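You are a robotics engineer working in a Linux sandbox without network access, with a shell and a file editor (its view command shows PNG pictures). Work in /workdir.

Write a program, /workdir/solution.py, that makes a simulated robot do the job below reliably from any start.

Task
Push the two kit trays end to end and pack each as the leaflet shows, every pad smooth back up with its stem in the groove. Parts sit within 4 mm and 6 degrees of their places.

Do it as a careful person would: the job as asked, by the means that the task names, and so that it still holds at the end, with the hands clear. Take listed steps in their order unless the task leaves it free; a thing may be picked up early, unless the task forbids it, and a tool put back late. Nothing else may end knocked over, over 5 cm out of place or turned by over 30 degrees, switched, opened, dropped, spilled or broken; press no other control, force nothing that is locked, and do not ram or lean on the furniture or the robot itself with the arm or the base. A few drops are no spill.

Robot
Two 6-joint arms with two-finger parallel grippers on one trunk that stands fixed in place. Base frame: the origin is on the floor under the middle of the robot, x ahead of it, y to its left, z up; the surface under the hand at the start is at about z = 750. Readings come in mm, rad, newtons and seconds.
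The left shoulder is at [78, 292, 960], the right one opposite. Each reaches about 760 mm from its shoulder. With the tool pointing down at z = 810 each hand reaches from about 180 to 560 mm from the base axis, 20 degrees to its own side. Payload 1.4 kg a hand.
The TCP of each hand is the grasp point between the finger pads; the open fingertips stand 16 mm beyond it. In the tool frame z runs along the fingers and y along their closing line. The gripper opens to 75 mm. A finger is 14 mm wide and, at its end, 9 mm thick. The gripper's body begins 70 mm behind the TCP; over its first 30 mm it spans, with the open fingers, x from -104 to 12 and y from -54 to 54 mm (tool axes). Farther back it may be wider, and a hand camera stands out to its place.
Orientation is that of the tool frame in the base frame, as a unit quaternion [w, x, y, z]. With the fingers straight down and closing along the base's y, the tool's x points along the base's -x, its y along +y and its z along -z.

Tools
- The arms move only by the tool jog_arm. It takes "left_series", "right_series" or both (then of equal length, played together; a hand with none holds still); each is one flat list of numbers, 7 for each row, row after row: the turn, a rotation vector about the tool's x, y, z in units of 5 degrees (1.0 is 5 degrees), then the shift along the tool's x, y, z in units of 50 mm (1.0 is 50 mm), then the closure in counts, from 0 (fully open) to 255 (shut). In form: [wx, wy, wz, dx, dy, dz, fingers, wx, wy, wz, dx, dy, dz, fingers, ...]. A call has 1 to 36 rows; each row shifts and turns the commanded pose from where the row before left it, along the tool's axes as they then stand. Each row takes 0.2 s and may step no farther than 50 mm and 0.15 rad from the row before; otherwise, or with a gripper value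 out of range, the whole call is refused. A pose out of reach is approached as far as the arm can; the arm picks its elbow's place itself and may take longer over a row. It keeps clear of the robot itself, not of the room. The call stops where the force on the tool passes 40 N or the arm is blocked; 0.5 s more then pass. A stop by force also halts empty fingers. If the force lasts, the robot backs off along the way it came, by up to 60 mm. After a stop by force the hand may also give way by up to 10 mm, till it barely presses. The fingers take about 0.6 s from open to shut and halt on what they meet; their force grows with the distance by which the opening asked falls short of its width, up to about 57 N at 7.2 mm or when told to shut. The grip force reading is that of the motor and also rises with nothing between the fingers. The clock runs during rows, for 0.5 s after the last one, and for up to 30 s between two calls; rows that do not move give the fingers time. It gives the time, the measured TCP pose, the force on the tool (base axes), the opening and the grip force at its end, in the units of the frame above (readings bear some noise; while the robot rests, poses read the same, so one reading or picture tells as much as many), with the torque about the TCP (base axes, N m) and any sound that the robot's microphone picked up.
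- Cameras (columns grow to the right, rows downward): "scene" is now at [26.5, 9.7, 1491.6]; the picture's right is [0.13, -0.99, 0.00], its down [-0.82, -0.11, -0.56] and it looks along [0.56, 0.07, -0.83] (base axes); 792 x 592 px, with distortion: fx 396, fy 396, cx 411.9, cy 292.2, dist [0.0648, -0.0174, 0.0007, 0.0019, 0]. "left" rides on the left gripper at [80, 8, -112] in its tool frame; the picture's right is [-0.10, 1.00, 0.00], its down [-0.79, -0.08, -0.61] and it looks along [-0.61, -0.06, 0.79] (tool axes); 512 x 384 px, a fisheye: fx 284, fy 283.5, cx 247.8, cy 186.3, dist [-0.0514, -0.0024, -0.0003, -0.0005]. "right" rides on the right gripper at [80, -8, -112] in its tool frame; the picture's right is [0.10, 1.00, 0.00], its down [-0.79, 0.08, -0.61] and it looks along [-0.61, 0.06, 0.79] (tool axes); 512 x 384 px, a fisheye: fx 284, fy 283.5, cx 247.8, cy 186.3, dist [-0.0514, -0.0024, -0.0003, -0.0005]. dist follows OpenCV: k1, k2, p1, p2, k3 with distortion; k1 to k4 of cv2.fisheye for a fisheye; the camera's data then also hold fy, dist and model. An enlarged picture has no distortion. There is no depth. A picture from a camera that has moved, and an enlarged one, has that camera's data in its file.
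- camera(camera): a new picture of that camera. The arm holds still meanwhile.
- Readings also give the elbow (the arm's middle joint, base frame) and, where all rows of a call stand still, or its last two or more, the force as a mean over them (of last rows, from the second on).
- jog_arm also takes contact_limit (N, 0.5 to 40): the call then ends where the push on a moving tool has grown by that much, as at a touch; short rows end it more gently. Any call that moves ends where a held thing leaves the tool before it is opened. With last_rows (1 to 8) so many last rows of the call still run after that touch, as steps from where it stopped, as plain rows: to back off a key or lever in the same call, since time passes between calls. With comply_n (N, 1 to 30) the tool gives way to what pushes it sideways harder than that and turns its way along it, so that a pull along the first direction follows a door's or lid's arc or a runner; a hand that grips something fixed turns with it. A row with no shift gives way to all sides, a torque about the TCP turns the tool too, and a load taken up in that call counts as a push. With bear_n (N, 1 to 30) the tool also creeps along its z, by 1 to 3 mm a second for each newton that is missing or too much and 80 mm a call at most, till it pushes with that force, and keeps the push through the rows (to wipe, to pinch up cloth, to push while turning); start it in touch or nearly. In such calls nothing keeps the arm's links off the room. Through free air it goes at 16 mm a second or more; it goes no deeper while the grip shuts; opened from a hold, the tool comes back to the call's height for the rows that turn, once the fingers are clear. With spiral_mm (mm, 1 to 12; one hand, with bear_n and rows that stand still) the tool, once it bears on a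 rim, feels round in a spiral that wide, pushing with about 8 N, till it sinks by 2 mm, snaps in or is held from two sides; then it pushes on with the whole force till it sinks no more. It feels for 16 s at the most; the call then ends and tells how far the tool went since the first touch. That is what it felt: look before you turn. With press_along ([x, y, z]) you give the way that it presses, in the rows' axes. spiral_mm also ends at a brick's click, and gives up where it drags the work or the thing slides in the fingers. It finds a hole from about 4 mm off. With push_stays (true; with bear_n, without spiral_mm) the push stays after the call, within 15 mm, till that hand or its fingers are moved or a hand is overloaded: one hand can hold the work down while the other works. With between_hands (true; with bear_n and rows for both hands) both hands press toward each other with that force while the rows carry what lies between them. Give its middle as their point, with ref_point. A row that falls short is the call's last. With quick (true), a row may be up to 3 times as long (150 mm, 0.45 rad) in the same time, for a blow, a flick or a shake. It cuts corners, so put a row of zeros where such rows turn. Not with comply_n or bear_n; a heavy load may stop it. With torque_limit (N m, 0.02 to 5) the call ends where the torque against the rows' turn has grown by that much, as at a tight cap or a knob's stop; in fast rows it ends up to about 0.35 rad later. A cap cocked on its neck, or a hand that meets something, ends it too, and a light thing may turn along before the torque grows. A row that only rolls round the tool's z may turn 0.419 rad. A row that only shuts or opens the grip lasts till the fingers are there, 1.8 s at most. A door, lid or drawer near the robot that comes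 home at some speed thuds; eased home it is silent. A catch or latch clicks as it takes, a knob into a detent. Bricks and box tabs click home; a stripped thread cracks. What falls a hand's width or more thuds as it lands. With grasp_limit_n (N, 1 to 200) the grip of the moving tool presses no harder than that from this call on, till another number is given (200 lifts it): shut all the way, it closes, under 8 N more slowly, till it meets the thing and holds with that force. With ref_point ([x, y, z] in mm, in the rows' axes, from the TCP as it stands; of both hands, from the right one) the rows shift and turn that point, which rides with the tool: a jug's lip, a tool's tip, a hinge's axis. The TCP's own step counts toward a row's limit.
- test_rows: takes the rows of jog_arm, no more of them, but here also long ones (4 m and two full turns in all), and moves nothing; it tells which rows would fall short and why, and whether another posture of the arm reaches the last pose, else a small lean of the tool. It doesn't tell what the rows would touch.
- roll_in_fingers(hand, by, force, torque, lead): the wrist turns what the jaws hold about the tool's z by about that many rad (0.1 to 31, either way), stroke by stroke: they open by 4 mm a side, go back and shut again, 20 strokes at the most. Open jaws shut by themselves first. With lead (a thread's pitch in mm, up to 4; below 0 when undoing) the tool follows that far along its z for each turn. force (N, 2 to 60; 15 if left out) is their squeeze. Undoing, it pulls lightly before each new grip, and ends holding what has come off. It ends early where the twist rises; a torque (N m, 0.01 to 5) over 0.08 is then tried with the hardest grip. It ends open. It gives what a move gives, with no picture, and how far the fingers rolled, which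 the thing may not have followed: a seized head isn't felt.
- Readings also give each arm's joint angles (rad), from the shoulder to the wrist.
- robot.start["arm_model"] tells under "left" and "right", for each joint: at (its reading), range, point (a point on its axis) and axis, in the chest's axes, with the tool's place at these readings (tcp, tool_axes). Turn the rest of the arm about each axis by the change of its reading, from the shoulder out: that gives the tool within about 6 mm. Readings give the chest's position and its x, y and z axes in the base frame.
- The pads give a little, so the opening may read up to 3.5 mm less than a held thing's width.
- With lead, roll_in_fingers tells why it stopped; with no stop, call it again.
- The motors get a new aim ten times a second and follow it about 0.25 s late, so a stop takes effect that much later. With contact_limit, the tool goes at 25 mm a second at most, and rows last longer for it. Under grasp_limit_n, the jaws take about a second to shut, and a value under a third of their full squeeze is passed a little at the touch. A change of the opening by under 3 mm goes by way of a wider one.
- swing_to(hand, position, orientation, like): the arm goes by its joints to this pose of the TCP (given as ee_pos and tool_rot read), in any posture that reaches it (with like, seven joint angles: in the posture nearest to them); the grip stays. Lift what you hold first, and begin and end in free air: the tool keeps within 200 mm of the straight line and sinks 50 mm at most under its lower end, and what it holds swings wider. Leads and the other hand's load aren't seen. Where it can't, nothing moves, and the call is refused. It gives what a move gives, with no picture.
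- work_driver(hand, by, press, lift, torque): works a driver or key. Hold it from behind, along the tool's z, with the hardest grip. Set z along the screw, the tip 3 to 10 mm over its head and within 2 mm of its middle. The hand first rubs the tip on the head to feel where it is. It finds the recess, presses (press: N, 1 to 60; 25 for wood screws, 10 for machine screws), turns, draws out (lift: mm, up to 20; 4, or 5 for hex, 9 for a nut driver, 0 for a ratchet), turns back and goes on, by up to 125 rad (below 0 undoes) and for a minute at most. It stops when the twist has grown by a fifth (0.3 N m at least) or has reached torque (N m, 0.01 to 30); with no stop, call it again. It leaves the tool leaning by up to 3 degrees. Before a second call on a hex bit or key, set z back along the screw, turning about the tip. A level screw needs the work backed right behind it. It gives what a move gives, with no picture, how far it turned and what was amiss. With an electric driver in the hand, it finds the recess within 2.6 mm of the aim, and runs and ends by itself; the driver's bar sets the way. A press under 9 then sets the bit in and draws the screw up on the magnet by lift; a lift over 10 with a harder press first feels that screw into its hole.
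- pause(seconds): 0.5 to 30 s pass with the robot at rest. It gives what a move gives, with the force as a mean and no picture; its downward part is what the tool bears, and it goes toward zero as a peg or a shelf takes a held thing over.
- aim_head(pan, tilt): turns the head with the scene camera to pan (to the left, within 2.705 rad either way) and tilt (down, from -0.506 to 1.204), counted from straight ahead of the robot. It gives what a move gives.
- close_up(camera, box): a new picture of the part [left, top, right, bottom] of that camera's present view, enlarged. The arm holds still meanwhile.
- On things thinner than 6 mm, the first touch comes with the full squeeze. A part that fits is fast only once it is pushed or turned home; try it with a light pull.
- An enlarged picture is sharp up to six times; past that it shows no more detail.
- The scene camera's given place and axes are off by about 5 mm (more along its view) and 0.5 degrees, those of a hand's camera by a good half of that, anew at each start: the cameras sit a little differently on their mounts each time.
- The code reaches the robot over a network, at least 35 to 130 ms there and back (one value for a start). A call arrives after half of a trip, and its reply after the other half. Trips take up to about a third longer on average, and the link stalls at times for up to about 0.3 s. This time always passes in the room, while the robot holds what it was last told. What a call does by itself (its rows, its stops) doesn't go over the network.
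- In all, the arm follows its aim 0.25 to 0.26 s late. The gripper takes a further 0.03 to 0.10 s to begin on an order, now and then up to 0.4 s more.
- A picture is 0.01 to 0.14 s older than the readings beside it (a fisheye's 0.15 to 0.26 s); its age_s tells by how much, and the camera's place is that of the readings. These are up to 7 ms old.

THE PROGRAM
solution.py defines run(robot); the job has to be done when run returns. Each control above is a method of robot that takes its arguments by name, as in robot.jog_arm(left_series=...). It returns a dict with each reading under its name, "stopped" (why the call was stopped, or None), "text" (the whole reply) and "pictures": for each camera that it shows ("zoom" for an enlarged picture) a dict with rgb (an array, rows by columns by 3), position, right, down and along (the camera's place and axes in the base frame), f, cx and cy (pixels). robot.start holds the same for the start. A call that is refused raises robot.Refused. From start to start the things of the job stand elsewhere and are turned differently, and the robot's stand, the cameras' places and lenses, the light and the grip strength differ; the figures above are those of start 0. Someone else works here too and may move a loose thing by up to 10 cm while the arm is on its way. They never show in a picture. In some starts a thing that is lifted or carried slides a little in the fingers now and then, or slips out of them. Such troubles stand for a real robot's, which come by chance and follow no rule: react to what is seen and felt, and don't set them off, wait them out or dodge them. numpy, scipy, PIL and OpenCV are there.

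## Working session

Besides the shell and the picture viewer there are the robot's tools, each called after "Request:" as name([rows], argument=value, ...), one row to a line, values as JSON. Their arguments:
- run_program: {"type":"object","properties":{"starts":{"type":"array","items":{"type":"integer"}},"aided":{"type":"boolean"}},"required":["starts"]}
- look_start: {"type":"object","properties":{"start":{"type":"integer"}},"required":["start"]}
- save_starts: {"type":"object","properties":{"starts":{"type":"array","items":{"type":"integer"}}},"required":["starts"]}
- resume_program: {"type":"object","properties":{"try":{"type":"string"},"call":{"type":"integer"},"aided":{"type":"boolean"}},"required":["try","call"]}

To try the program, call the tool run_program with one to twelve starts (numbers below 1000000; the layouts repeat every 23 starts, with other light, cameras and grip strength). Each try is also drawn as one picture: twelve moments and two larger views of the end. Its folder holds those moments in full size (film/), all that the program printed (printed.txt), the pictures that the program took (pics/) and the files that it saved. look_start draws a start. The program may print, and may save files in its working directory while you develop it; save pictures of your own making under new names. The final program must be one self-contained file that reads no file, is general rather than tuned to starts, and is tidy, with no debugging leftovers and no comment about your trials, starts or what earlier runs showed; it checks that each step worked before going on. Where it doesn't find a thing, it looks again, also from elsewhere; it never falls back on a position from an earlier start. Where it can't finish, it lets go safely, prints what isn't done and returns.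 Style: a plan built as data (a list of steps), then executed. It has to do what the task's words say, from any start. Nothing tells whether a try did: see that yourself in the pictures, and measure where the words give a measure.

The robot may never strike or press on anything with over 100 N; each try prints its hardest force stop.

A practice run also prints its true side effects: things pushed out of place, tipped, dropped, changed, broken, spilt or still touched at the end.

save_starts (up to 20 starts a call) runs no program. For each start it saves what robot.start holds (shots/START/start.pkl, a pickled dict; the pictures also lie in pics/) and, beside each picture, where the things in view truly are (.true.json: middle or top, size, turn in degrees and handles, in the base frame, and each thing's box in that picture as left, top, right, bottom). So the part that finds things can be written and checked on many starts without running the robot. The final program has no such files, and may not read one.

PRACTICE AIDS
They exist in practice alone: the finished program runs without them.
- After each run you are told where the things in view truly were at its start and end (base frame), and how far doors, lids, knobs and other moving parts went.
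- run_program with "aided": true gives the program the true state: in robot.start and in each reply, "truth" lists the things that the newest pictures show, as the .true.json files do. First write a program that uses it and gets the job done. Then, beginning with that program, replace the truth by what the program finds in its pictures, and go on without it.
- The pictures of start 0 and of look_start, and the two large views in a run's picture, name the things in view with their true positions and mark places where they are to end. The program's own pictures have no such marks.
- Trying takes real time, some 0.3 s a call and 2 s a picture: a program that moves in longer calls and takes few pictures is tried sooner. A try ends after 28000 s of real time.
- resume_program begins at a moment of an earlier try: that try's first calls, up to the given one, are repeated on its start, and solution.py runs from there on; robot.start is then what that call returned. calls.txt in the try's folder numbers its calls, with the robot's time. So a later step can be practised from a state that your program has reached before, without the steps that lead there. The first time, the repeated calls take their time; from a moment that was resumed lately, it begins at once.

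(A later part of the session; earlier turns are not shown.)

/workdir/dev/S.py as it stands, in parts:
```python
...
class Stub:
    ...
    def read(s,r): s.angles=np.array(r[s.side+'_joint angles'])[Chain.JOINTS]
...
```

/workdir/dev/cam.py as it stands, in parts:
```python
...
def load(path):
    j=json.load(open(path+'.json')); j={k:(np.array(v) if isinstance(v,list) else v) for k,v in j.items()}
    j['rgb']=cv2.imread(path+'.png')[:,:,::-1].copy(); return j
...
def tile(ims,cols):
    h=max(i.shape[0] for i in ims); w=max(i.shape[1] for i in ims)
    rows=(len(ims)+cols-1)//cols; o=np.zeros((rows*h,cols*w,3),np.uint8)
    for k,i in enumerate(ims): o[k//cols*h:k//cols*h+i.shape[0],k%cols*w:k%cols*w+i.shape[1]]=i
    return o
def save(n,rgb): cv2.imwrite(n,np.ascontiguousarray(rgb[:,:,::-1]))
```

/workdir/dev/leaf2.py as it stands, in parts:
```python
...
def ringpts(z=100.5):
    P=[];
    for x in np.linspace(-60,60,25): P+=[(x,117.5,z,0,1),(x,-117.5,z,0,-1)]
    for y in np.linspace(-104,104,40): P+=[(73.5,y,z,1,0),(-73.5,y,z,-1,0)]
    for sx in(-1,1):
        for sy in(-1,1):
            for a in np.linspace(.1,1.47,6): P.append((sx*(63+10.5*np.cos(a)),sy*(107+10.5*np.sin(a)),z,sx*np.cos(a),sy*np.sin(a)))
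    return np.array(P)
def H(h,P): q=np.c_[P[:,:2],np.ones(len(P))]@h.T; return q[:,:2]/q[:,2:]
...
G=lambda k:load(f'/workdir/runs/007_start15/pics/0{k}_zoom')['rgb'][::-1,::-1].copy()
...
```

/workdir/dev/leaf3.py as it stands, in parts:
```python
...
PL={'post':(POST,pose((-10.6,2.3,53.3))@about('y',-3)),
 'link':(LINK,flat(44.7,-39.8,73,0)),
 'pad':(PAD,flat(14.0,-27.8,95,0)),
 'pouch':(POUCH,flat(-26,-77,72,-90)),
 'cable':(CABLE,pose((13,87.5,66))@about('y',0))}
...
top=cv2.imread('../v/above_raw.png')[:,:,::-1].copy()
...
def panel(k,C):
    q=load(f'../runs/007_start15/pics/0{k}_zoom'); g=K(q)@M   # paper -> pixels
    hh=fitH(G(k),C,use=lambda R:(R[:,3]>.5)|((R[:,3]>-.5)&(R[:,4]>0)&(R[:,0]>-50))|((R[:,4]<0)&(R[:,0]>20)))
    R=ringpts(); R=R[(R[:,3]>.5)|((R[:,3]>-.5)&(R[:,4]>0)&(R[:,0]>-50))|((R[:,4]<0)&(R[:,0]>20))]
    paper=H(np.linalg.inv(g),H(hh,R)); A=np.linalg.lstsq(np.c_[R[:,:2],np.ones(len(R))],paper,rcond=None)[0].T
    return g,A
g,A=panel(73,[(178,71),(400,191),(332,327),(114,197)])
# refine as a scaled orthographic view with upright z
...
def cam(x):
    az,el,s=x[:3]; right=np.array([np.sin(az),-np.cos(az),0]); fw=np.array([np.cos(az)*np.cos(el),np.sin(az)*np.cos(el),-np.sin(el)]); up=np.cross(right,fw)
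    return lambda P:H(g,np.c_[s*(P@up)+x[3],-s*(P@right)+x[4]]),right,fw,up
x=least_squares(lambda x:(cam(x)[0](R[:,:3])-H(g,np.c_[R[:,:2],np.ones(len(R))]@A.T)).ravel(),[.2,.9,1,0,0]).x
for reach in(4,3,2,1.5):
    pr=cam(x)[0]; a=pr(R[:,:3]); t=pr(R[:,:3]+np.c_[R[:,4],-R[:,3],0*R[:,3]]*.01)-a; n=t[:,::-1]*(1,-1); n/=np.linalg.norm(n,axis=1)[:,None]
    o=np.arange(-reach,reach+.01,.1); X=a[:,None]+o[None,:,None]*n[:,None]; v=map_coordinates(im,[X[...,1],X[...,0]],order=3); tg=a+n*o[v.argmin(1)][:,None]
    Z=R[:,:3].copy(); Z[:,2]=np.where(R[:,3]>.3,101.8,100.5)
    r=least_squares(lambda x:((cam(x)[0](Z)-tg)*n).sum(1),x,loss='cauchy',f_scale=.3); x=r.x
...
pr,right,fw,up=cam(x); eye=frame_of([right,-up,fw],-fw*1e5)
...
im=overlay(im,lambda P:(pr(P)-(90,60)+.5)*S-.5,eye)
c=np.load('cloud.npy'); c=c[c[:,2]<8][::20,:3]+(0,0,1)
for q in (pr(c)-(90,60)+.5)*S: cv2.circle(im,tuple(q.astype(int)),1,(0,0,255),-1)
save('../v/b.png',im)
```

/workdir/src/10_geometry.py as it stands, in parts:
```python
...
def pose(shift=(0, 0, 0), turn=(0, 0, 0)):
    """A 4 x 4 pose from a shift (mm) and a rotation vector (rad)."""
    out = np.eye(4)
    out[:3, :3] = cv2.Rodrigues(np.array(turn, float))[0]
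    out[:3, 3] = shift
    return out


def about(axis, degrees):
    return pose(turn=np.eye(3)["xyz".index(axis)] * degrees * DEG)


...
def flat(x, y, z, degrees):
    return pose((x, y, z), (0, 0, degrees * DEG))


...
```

View /workdir/v/a.png

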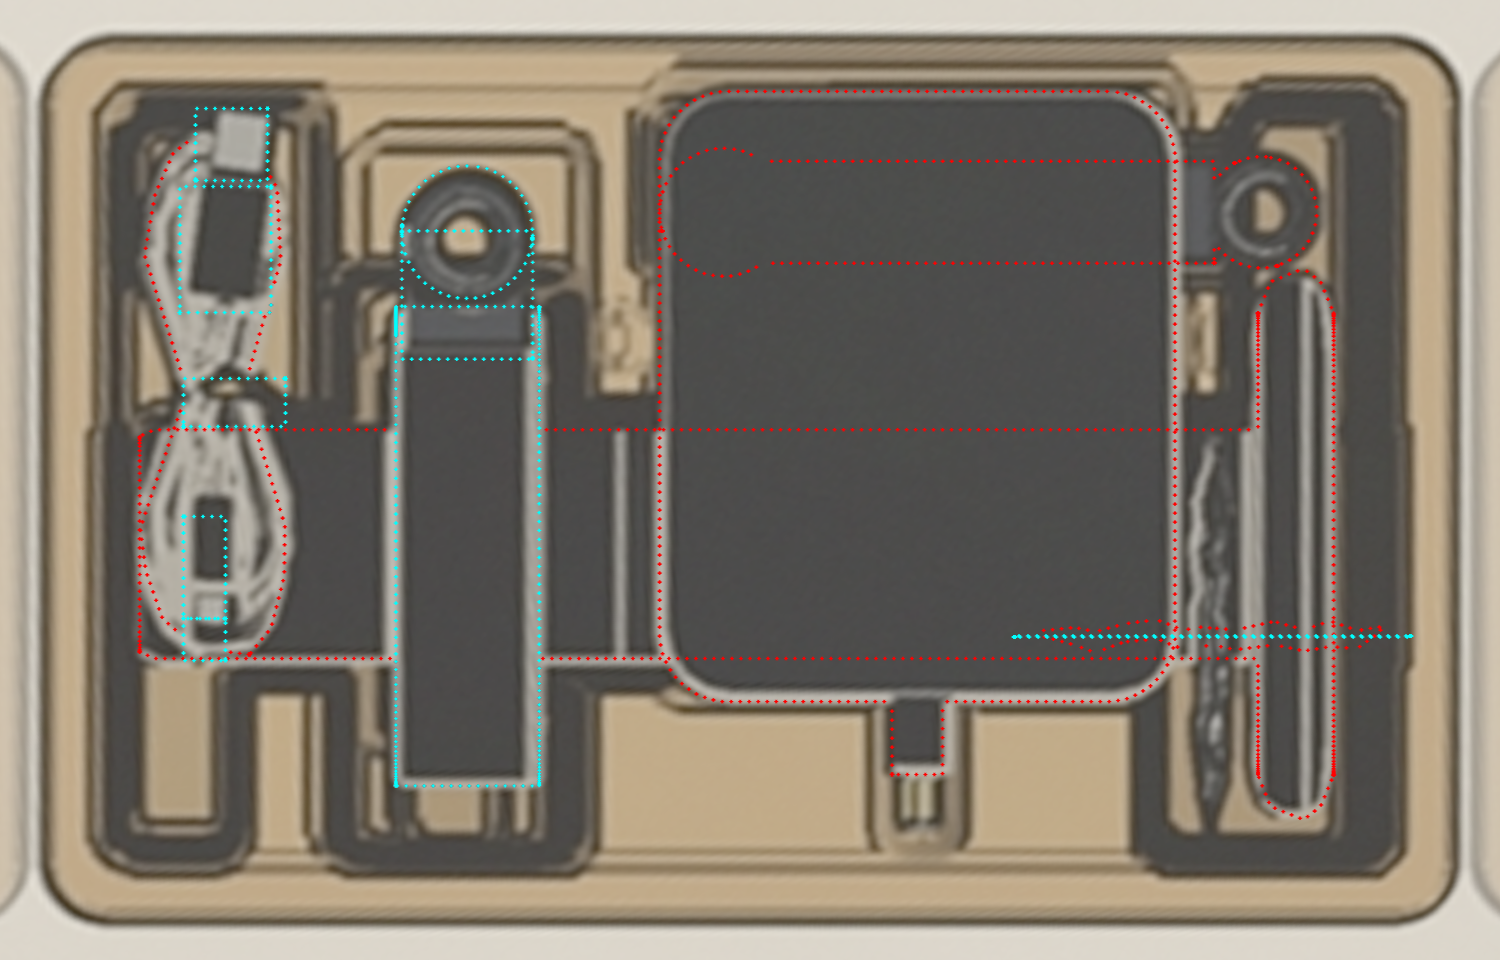

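View /workdir/v/b.png

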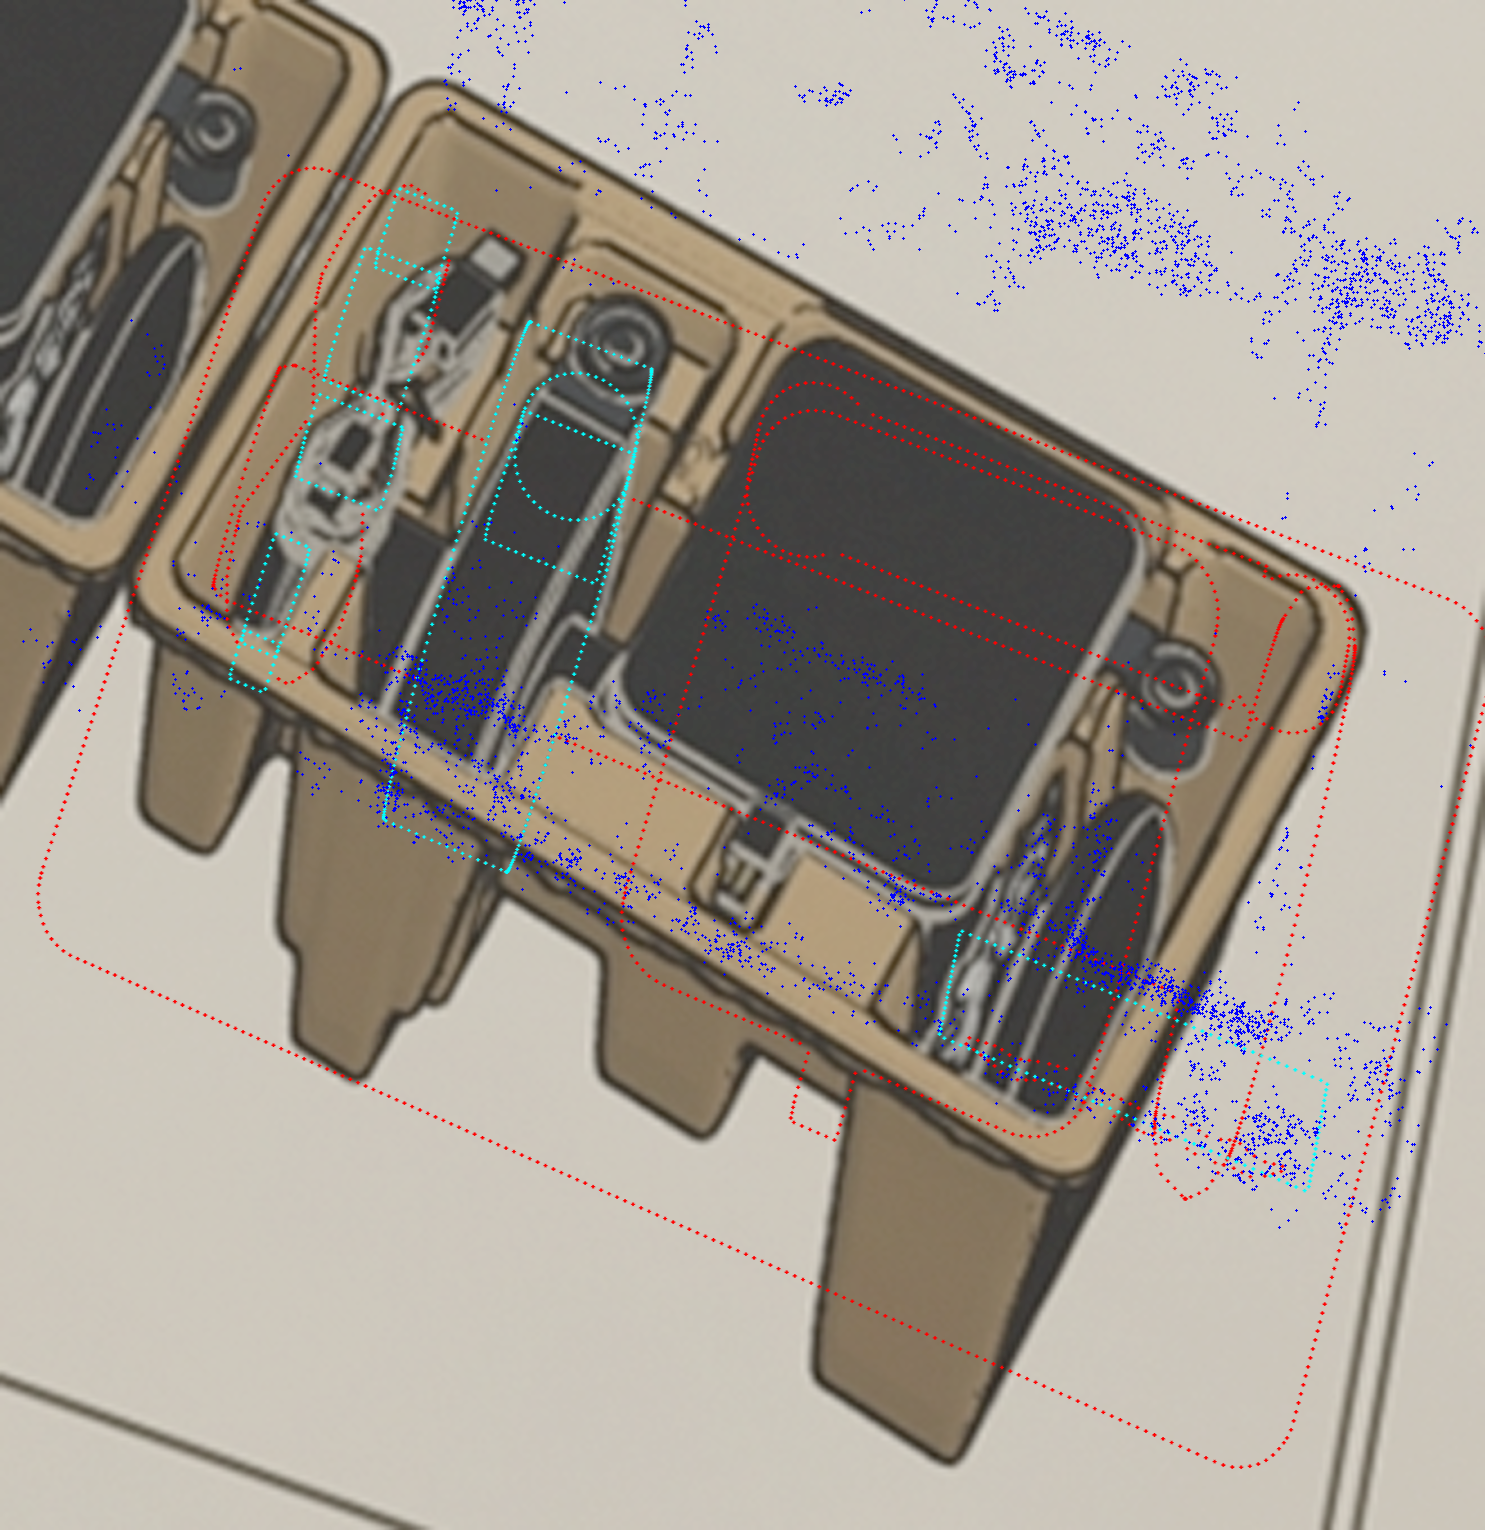

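```bash
cd /workdir/dev && python - <<'E'
s=open('leaf3.py').read()
s=s.replace("g,A=panel(73,[(178,71),(400,191),(332,327),(114,197)])","g=K(load('../runs/007_start15/pics/073_zoom'))@M")
s=s.replace("x=least_squares(lambda x:(cam(x)[0](R[:,:3])-H(g,np.c_[R[:,:2],np.ones(len(R))]@A.T)).ravel(),[.2,.9,1,0,0]).x",
"C=np.array([(412,62),(1378,600),(1090,1190),(120,598)])/4.5+(90,60)\nx=least_squares(lambda x:(cam(x)[0](np.array([(73.5,117.5,101),(73.5,-117.5,101),(-73.5,-117.5,101),(-73.5,117.5,101)]))-C).ravel(),[.3,.8,1,0,0],bounds=([-1,.2,.3,-2e3,-2e3],[1,1.5,3,2e3,2e3])).x; print(x)")
s=s.replace("c=np.load('cloud.npy'); c=c[c[:,2]<8][::20,:3]+(0,0,1)","c=np.array([(-56,-72,0),(-56,-100,0)])")
s=s.replace("1,(0,0,255),-1)","4,(0,0,255),-1)")
open('leaf3.py','w').write(s)
E
cat > places.py <<'E'
PL['pouch']=(POUCH,flat(-26,-77,72,0))
PL['cable']=(CABLE,pose((13.5,87,66))@about('y',10))
E
python leaf3.py
```

```text
res 0.012747284077313816
aspect 1.001304816077009 skew 0.0012151654782041113
[  0.25   0.91   0.96 -43.15 291.65]
[14.76 53.32] [  0.98 -45.04 294.1 ] 0.1122673515787642
```

View /workdir/v/b.png

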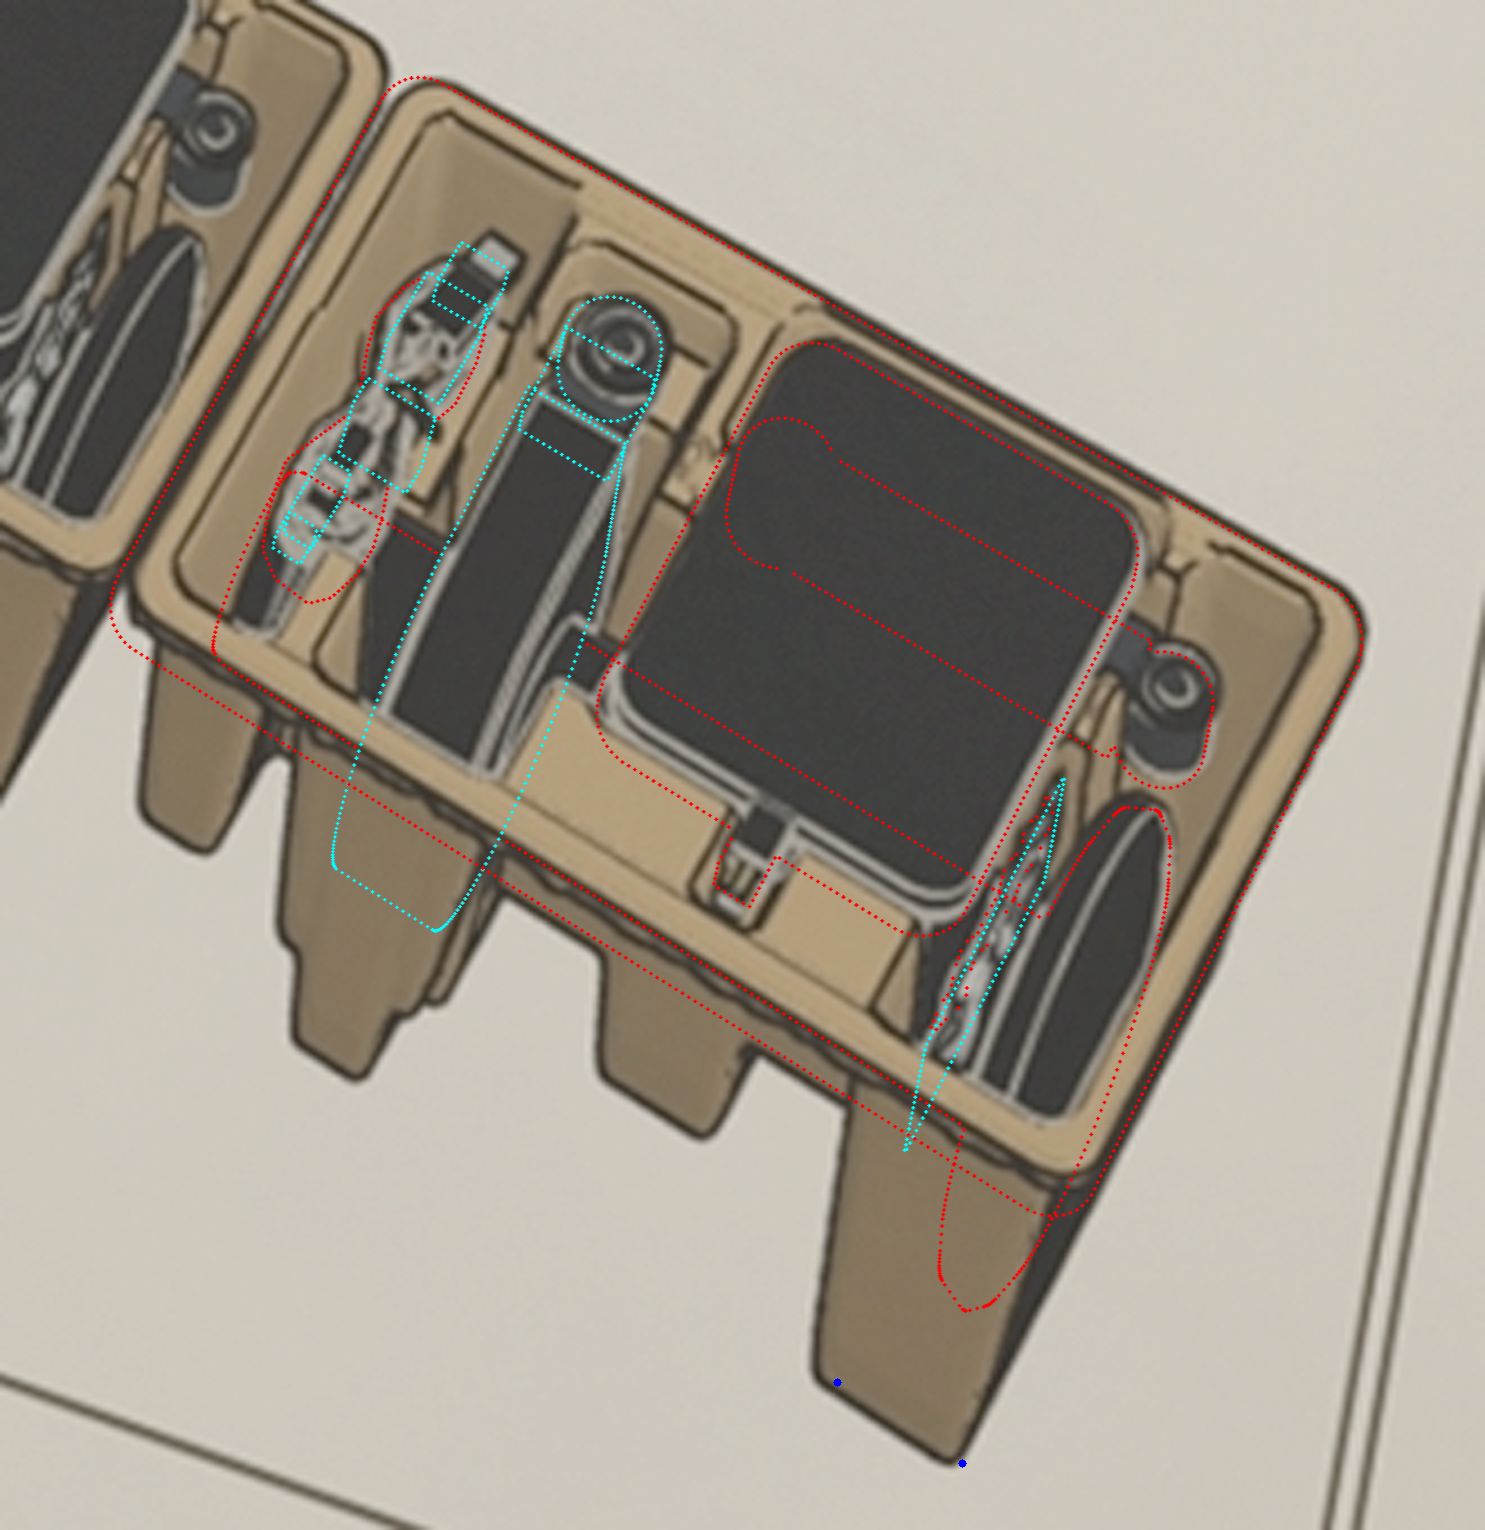

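```bash
cd /workdir/dev && python - <<'E'
s=open('leaf3.py').read()
s=s.replace("R=ringpts(); R=R[(R[:,3]>.5)|((R[:,3]>-.5)&(R[:,4]>0)&(R[:,0]>-50))|((R[:,4]<0)&(R[:,0]>20))]\ndef cam","R=ringpts(); R=R[(R[:,3]>.1)|(R[:,3]<-.1)|((R[:,4]<0)&(R[:,0]>20))|(R[:,0]>45)]; R[:,2]=np.where(R[:,3]>.3,101.8,np.where(R[:,3]<-.3,97.5,100))\ndef cam")
s=s.replace("Z=R[:,:3].copy(); Z[:,2]=np.where(R[:,3]>.3,101.8,100.5)","Z=R[:,:3]")
s=s.replace("for reach in(4,3,2,1.5):\n    pr","for reach in(2,1.5,1.5):\n    pr")
s=s.replace("(412,62),(1378,600),(1090,1190),(120,598)","(418,66),(1380,600),(1090,1196),(118,604)")
open('leaf3.py','w').write(s)
E
python leaf3.py
```

```text
res 0.012747284077313816
aspect 1.001304816077009 skew 0.0012151654782041113
[  0.25   0.92   0.96 -42.93 291.17]
[15.03 51.85] [  0.96 -44.57 292.09] 0.10886426566239764
```

View /workdir/v/b.png

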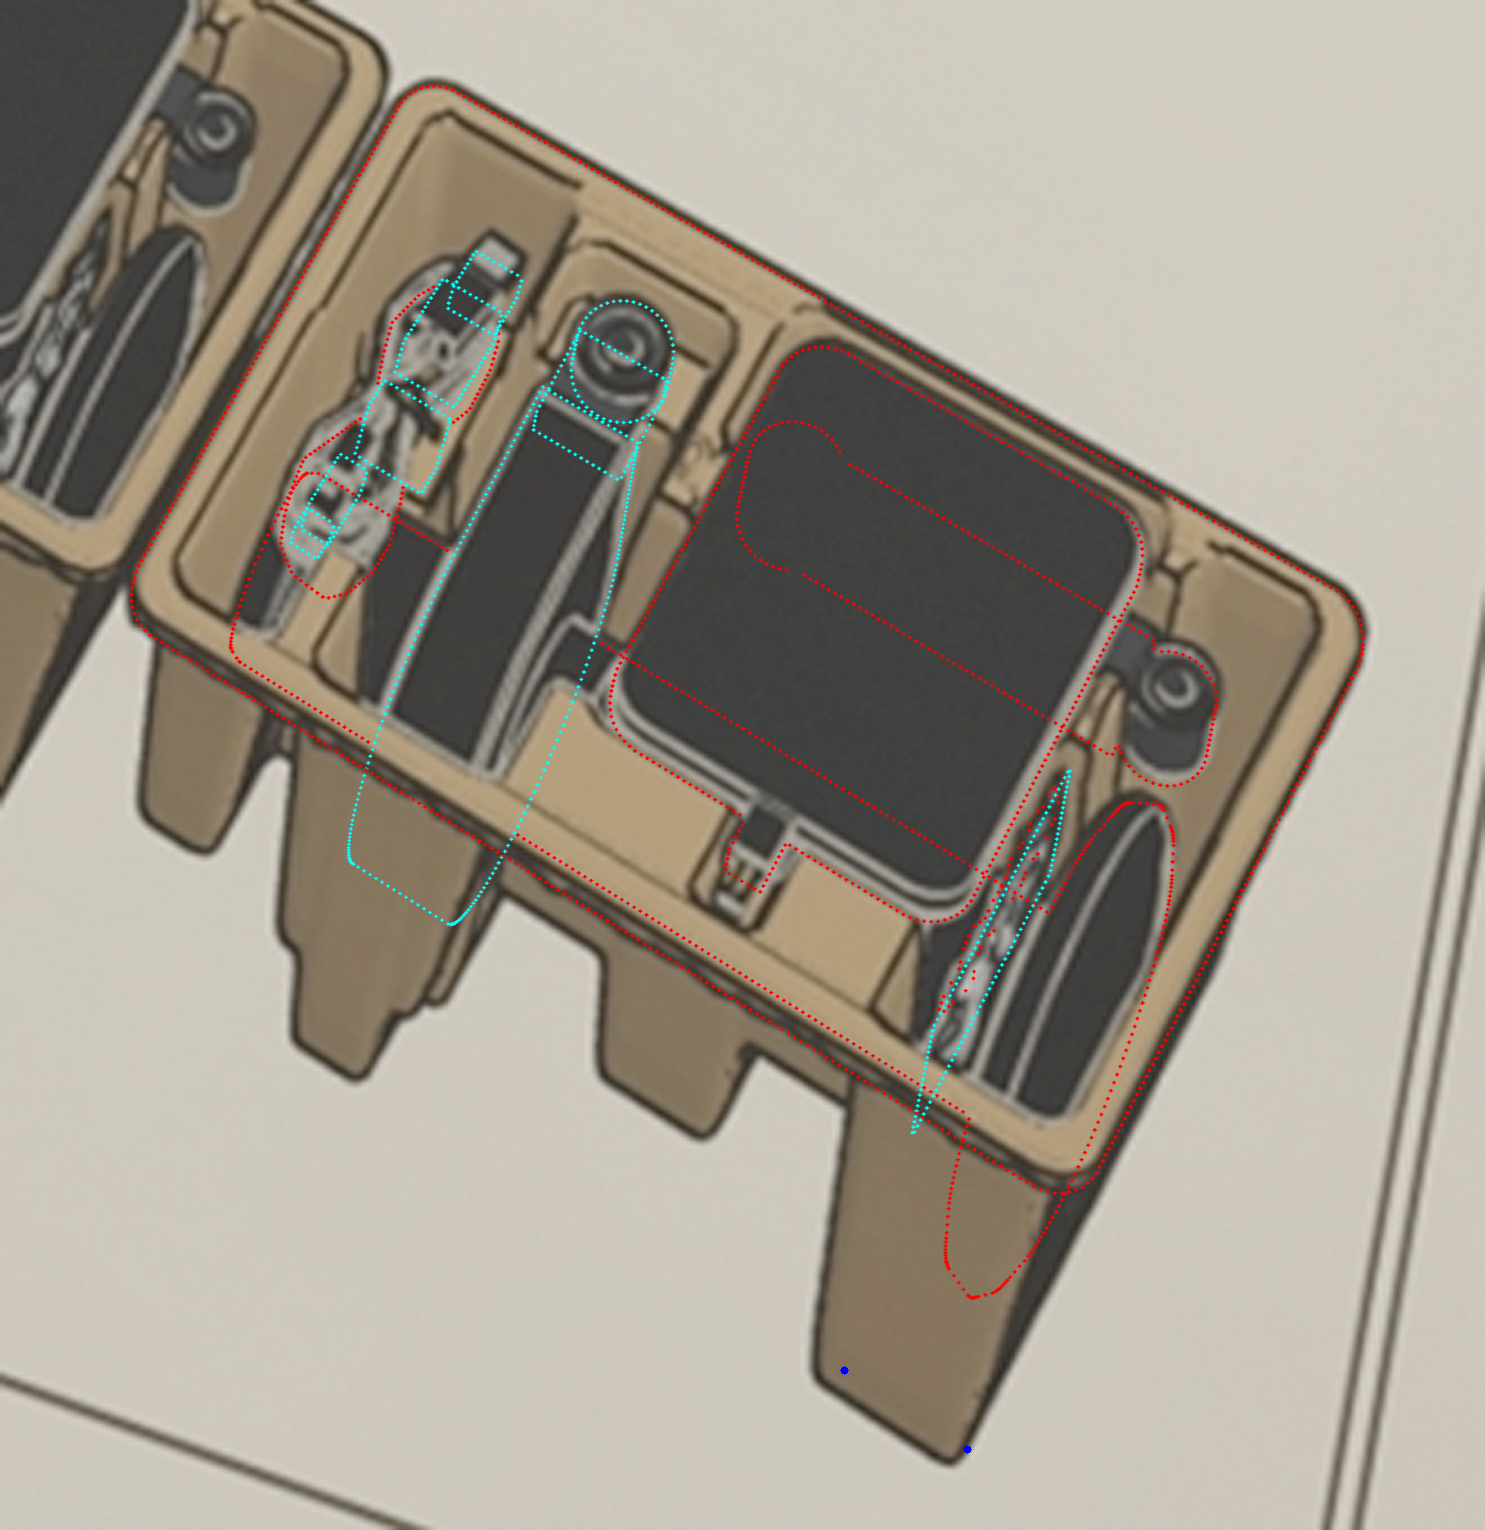

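```bash
cd /workdir/dev && cat > leaf4.py <<'E'
exec(open('leaf3.py').read())
P=lambda X:(pr(np.atleast_2d(X))-(90,60)+.5)*S-.5
for n,t,o in(('eye',(465,238),(621,345)),('link',(1264,210),(1178,686)),('usbA metal',(242,141),(497,257)),('small metal',(211,610),(325,497)),('usbA body',(230,238),(460,298)),('small body',(211,538),(353,447)),('pouch far tip',(1218,436),(1060,775)),('stem',(916,733),(762,828)),('near ledge corner',(1135,708),(922,922))):
    X,Y=80-t[1]/6,125-t[0]/6
    r=least_squares(lambda z:(P([X,Y,z[0]])[0]-o),[90]); print(n,round(X,1),round(Y,1),r.x,r.fun)
# enlarged crops
t=top[400:880,1130:1290]; a=cv2.resize(t,None,fx=2.5,fy=2.5,interpolation=cv2.INTER_CUBIC)
ims=[a]
for k,box in((73,(280,215,340,310)),(75,(285,140,345,245))):
    ims.append(cv2.resize((255*(G(k)[box[1]:box[3],box[0]:box[2]]/255.)**.65).astype('u1'),None,fx=11,fy=11,interpolation=cv2.INTER_CUBIC))
save('../v/a.png',tile(ims,3))
E
python leaf4.py
```

```text
res 0.012747284077313816
aspect 1.001304816077009 skew 0.0012151654782041113
[  0.25   0.92   0.96 -42.93 291.17]
[15.03 51.85] [  0.96 -44.57 292.09] 0.10886426566239764
eye 40.3 47.5 [100.75] [1.75 0.39]
link 45.0 -85.7 [89.42] [-1.89 -0.36]
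usbA metal 56.5 84.7 [83.71] [-0.16 -0.04]
small metal -21.7 89.8 [93.95] [0.18 0.04]
usbA body 40.3 86.7 [87.81] [-0.6  -0.14]
small body -9.7 89.8 [95.91] [-1.65 -0.39]
pouch far tip 7.3 -78.0 [99.57] [13.05  2.55]
stem -42.2 -27.7 [103.65] [-0.79 -0.17]
near ledge corner -38.0 -64.2 [98.93] [-2.02 -0.41]
```

View /workdir/v/a.png

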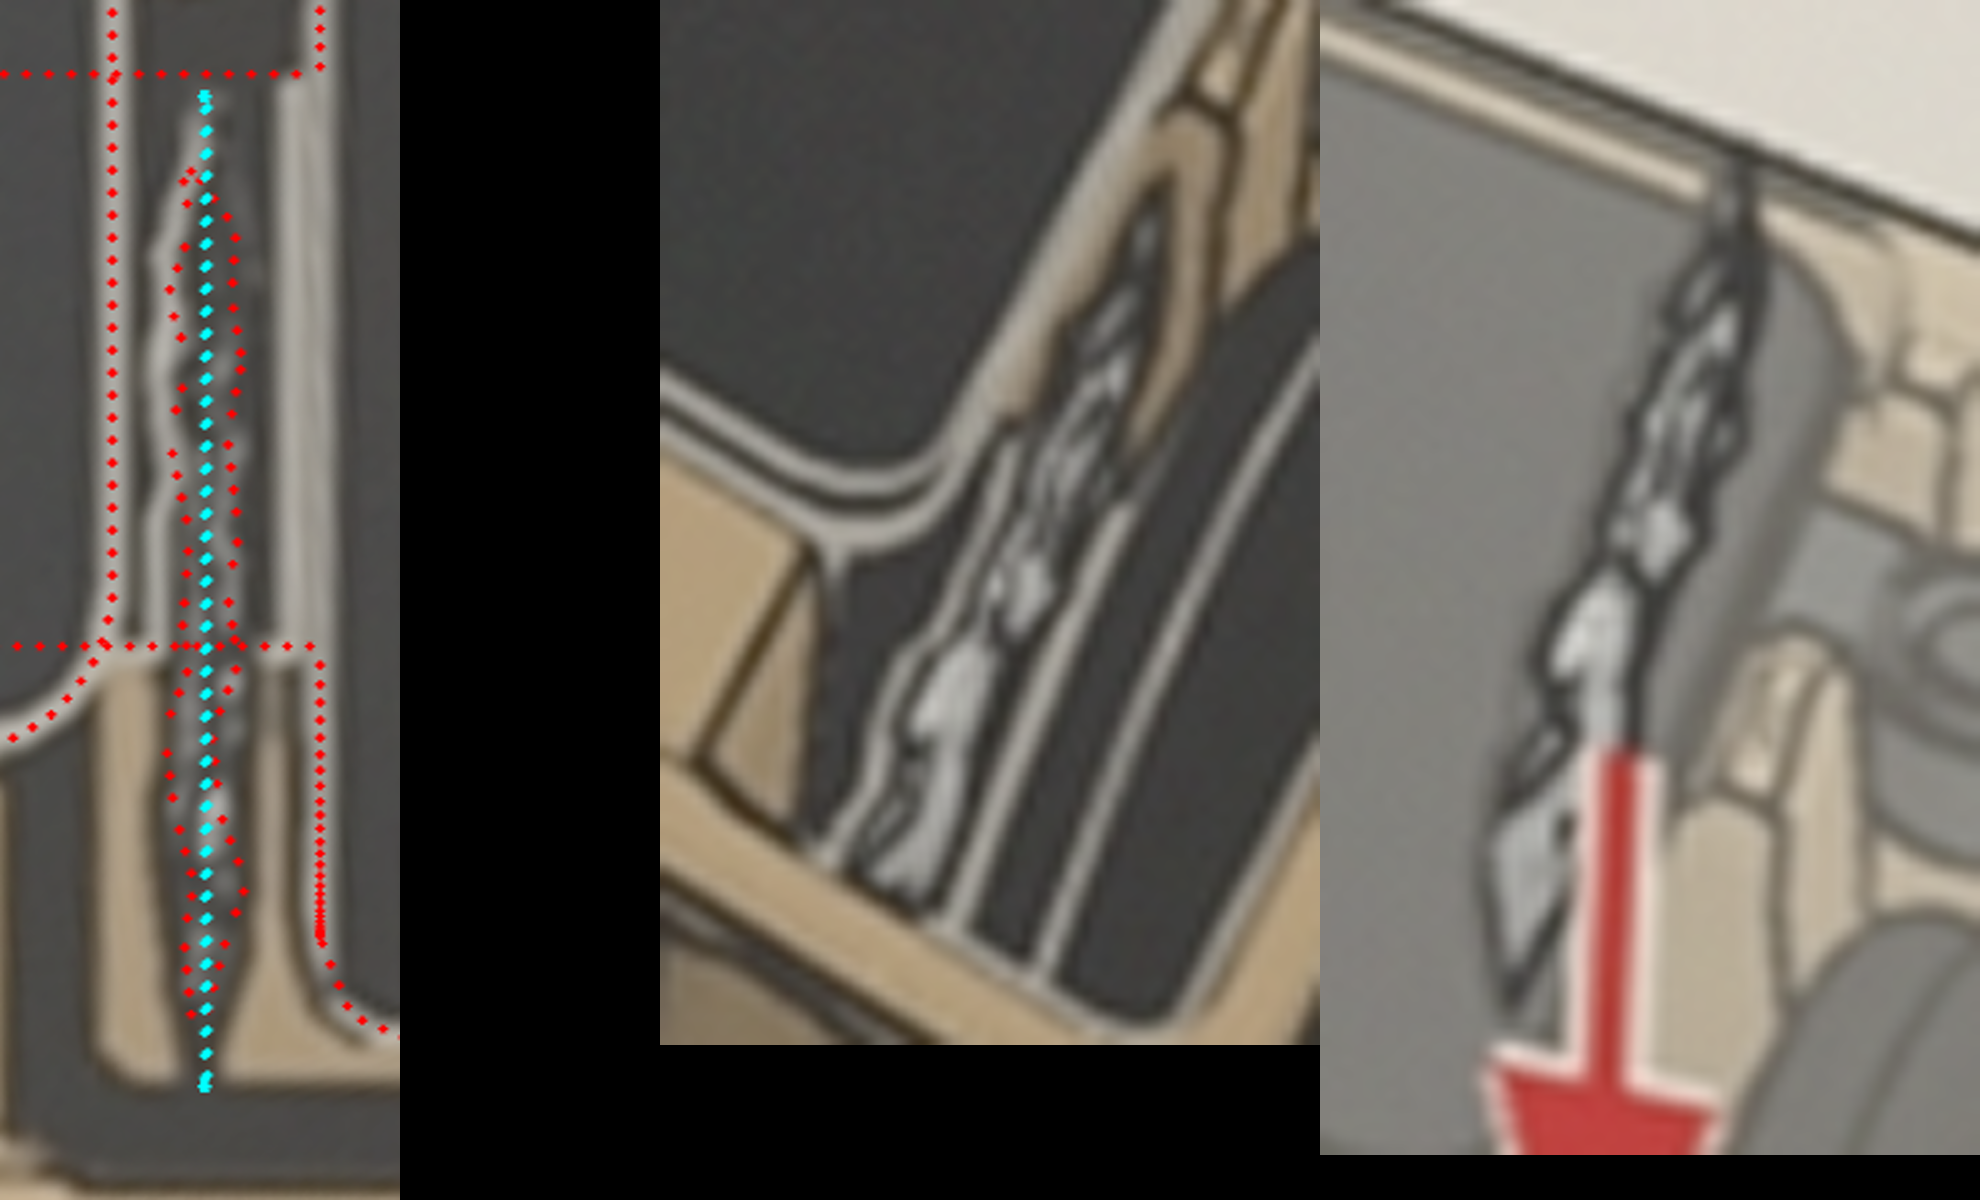

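```bash
cd /workdir/dev && cat > leaf5.py <<'E'
exec(open('leaf3.py').read())
def calib(k,C):
    global g
    g=K(load(f'../runs/007_start15/pics/0{k}_zoom'))@M; im=G(k).astype(float).mean(2)
    full=lambda y:np.r_[15*DEG,52*DEG,y]
    y=least_squares(lambda y:(cam(full(y))[0](np.array([(73.5,117.5,101),(73.5,-117.5,101),(-73.5,-117.5,101),(-73.5,117.5,101)]))-C).ravel(),[1,0,0]).x
    for reach in(2,1.5,1.5):
        pr=cam(full(y))[0]; a=pr(R[:,:3]); t=pr(R[:,:3]+np.c_[R[:,4],-R[:,3],0*R[:,3]]*.01)-a; n=t[:,::-1]*(1,-1); n/=np.linalg.norm(n,axis=1)[:,None]
        o=np.arange(-reach,reach+.01,.1); X=a[:,None]+o[None,:,None]*n[:,None]; v=map_coordinates(im,[X[...,1],X[...,0]],order=3); tg=a+n*o[v.argmin(1)][:,None]
        r=least_squares(lambda y:((cam(full(y))[0](R[:,:3])-tg)*n).sum(1),y,loss='cauchy',f_scale=.3); y=r.x
    print(k,y,np.median(np.abs(r.fun))); return cam(full(y))[0]
pr=calib(75,np.array([(318,118),(1510,590),(1268,1165),(72,645)])/4.5+(60,50))
loc=lambda px:(np.array(px)-(1320,0)+.5)/11-.5+(285,140)
for n,q in(('far top',(1735,150)),('near top',(1500,845)),('near bottom',(1512,1005))):
    r=least_squares(lambda z:pr(np.array([[z[0],-77,z[1]]]))[0]-loc(q),[0,150]); print(n,r.x)
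    for X in (7,-59,-62): r=least_squares(lambda z:pr(np.array([[X,-77,z[0]]]))[0]-loc(q),[150]); print('   ',X,r.x,r.fun)
q=(np.array([(1135,712),(1121,975)])+.5)/4.5-.5+(60,50)
for p in q: r=least_squares(lambda z:pr(np.array([[-26,-77,z[0]]]))[0]-p,[150]); print('arrow',r.x,r.fun)
im=G(79); save('../v/a.png',cv2.resize((255*(im[30:360,90:410]/255.)**.65).astype('u1'),None,fx=4.5,fy=4.5,interpolation=cv2.INTER_CUBIC))
save('../v/b.png',np.hstack([cv2.resize((255*(G(74)[95:250,150:260]/255.)**.65).astype('u1'),None,fx=8,fy=8,interpolation=cv2.INTER_CUBIC),cv2.resize(cv2.imread('../v/above_raw.png')[60:680,60:400,::-1],None,fx=2,fy=2,interpolation=cv2.INTER_CUBIC)]))
E
python leaf5.py
```

```text
res 0.012747284077313816
aspect 1.001304816077009 skew 0.0012151654782041113
[  0.25   0.92   0.96 -42.93 291.17]
[15.03 51.85] [  0.96 -44.57 292.09] 0.10886426566239764
75 [   0.92  267.85 -225.81] 0.1098286407381946
far top [ -0.85 199.96]
    7 [190.77] [2.49 0.11]
    -59 [268.15] [-18.4   -0.92]
    -62 [271.68] [-19.35  -0.97]
near top [-58.23 178.48]
    7 [102.46] [20.98  0.94]
    -59 [179.37] [-0.25 -0.01]
    -62 [182.87] [-1.21 -0.06]
near bottom [-52.59 152.25]
    7 [82.88] [19.24  0.86]
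    -59 [159.73] [-2.06 -0.1 ]
    -62 [163.23] [-3.02 -0.15]
arrow [153.19] [-0.15 -0.01]
arrow [74.4] [0.19 0.01]
```

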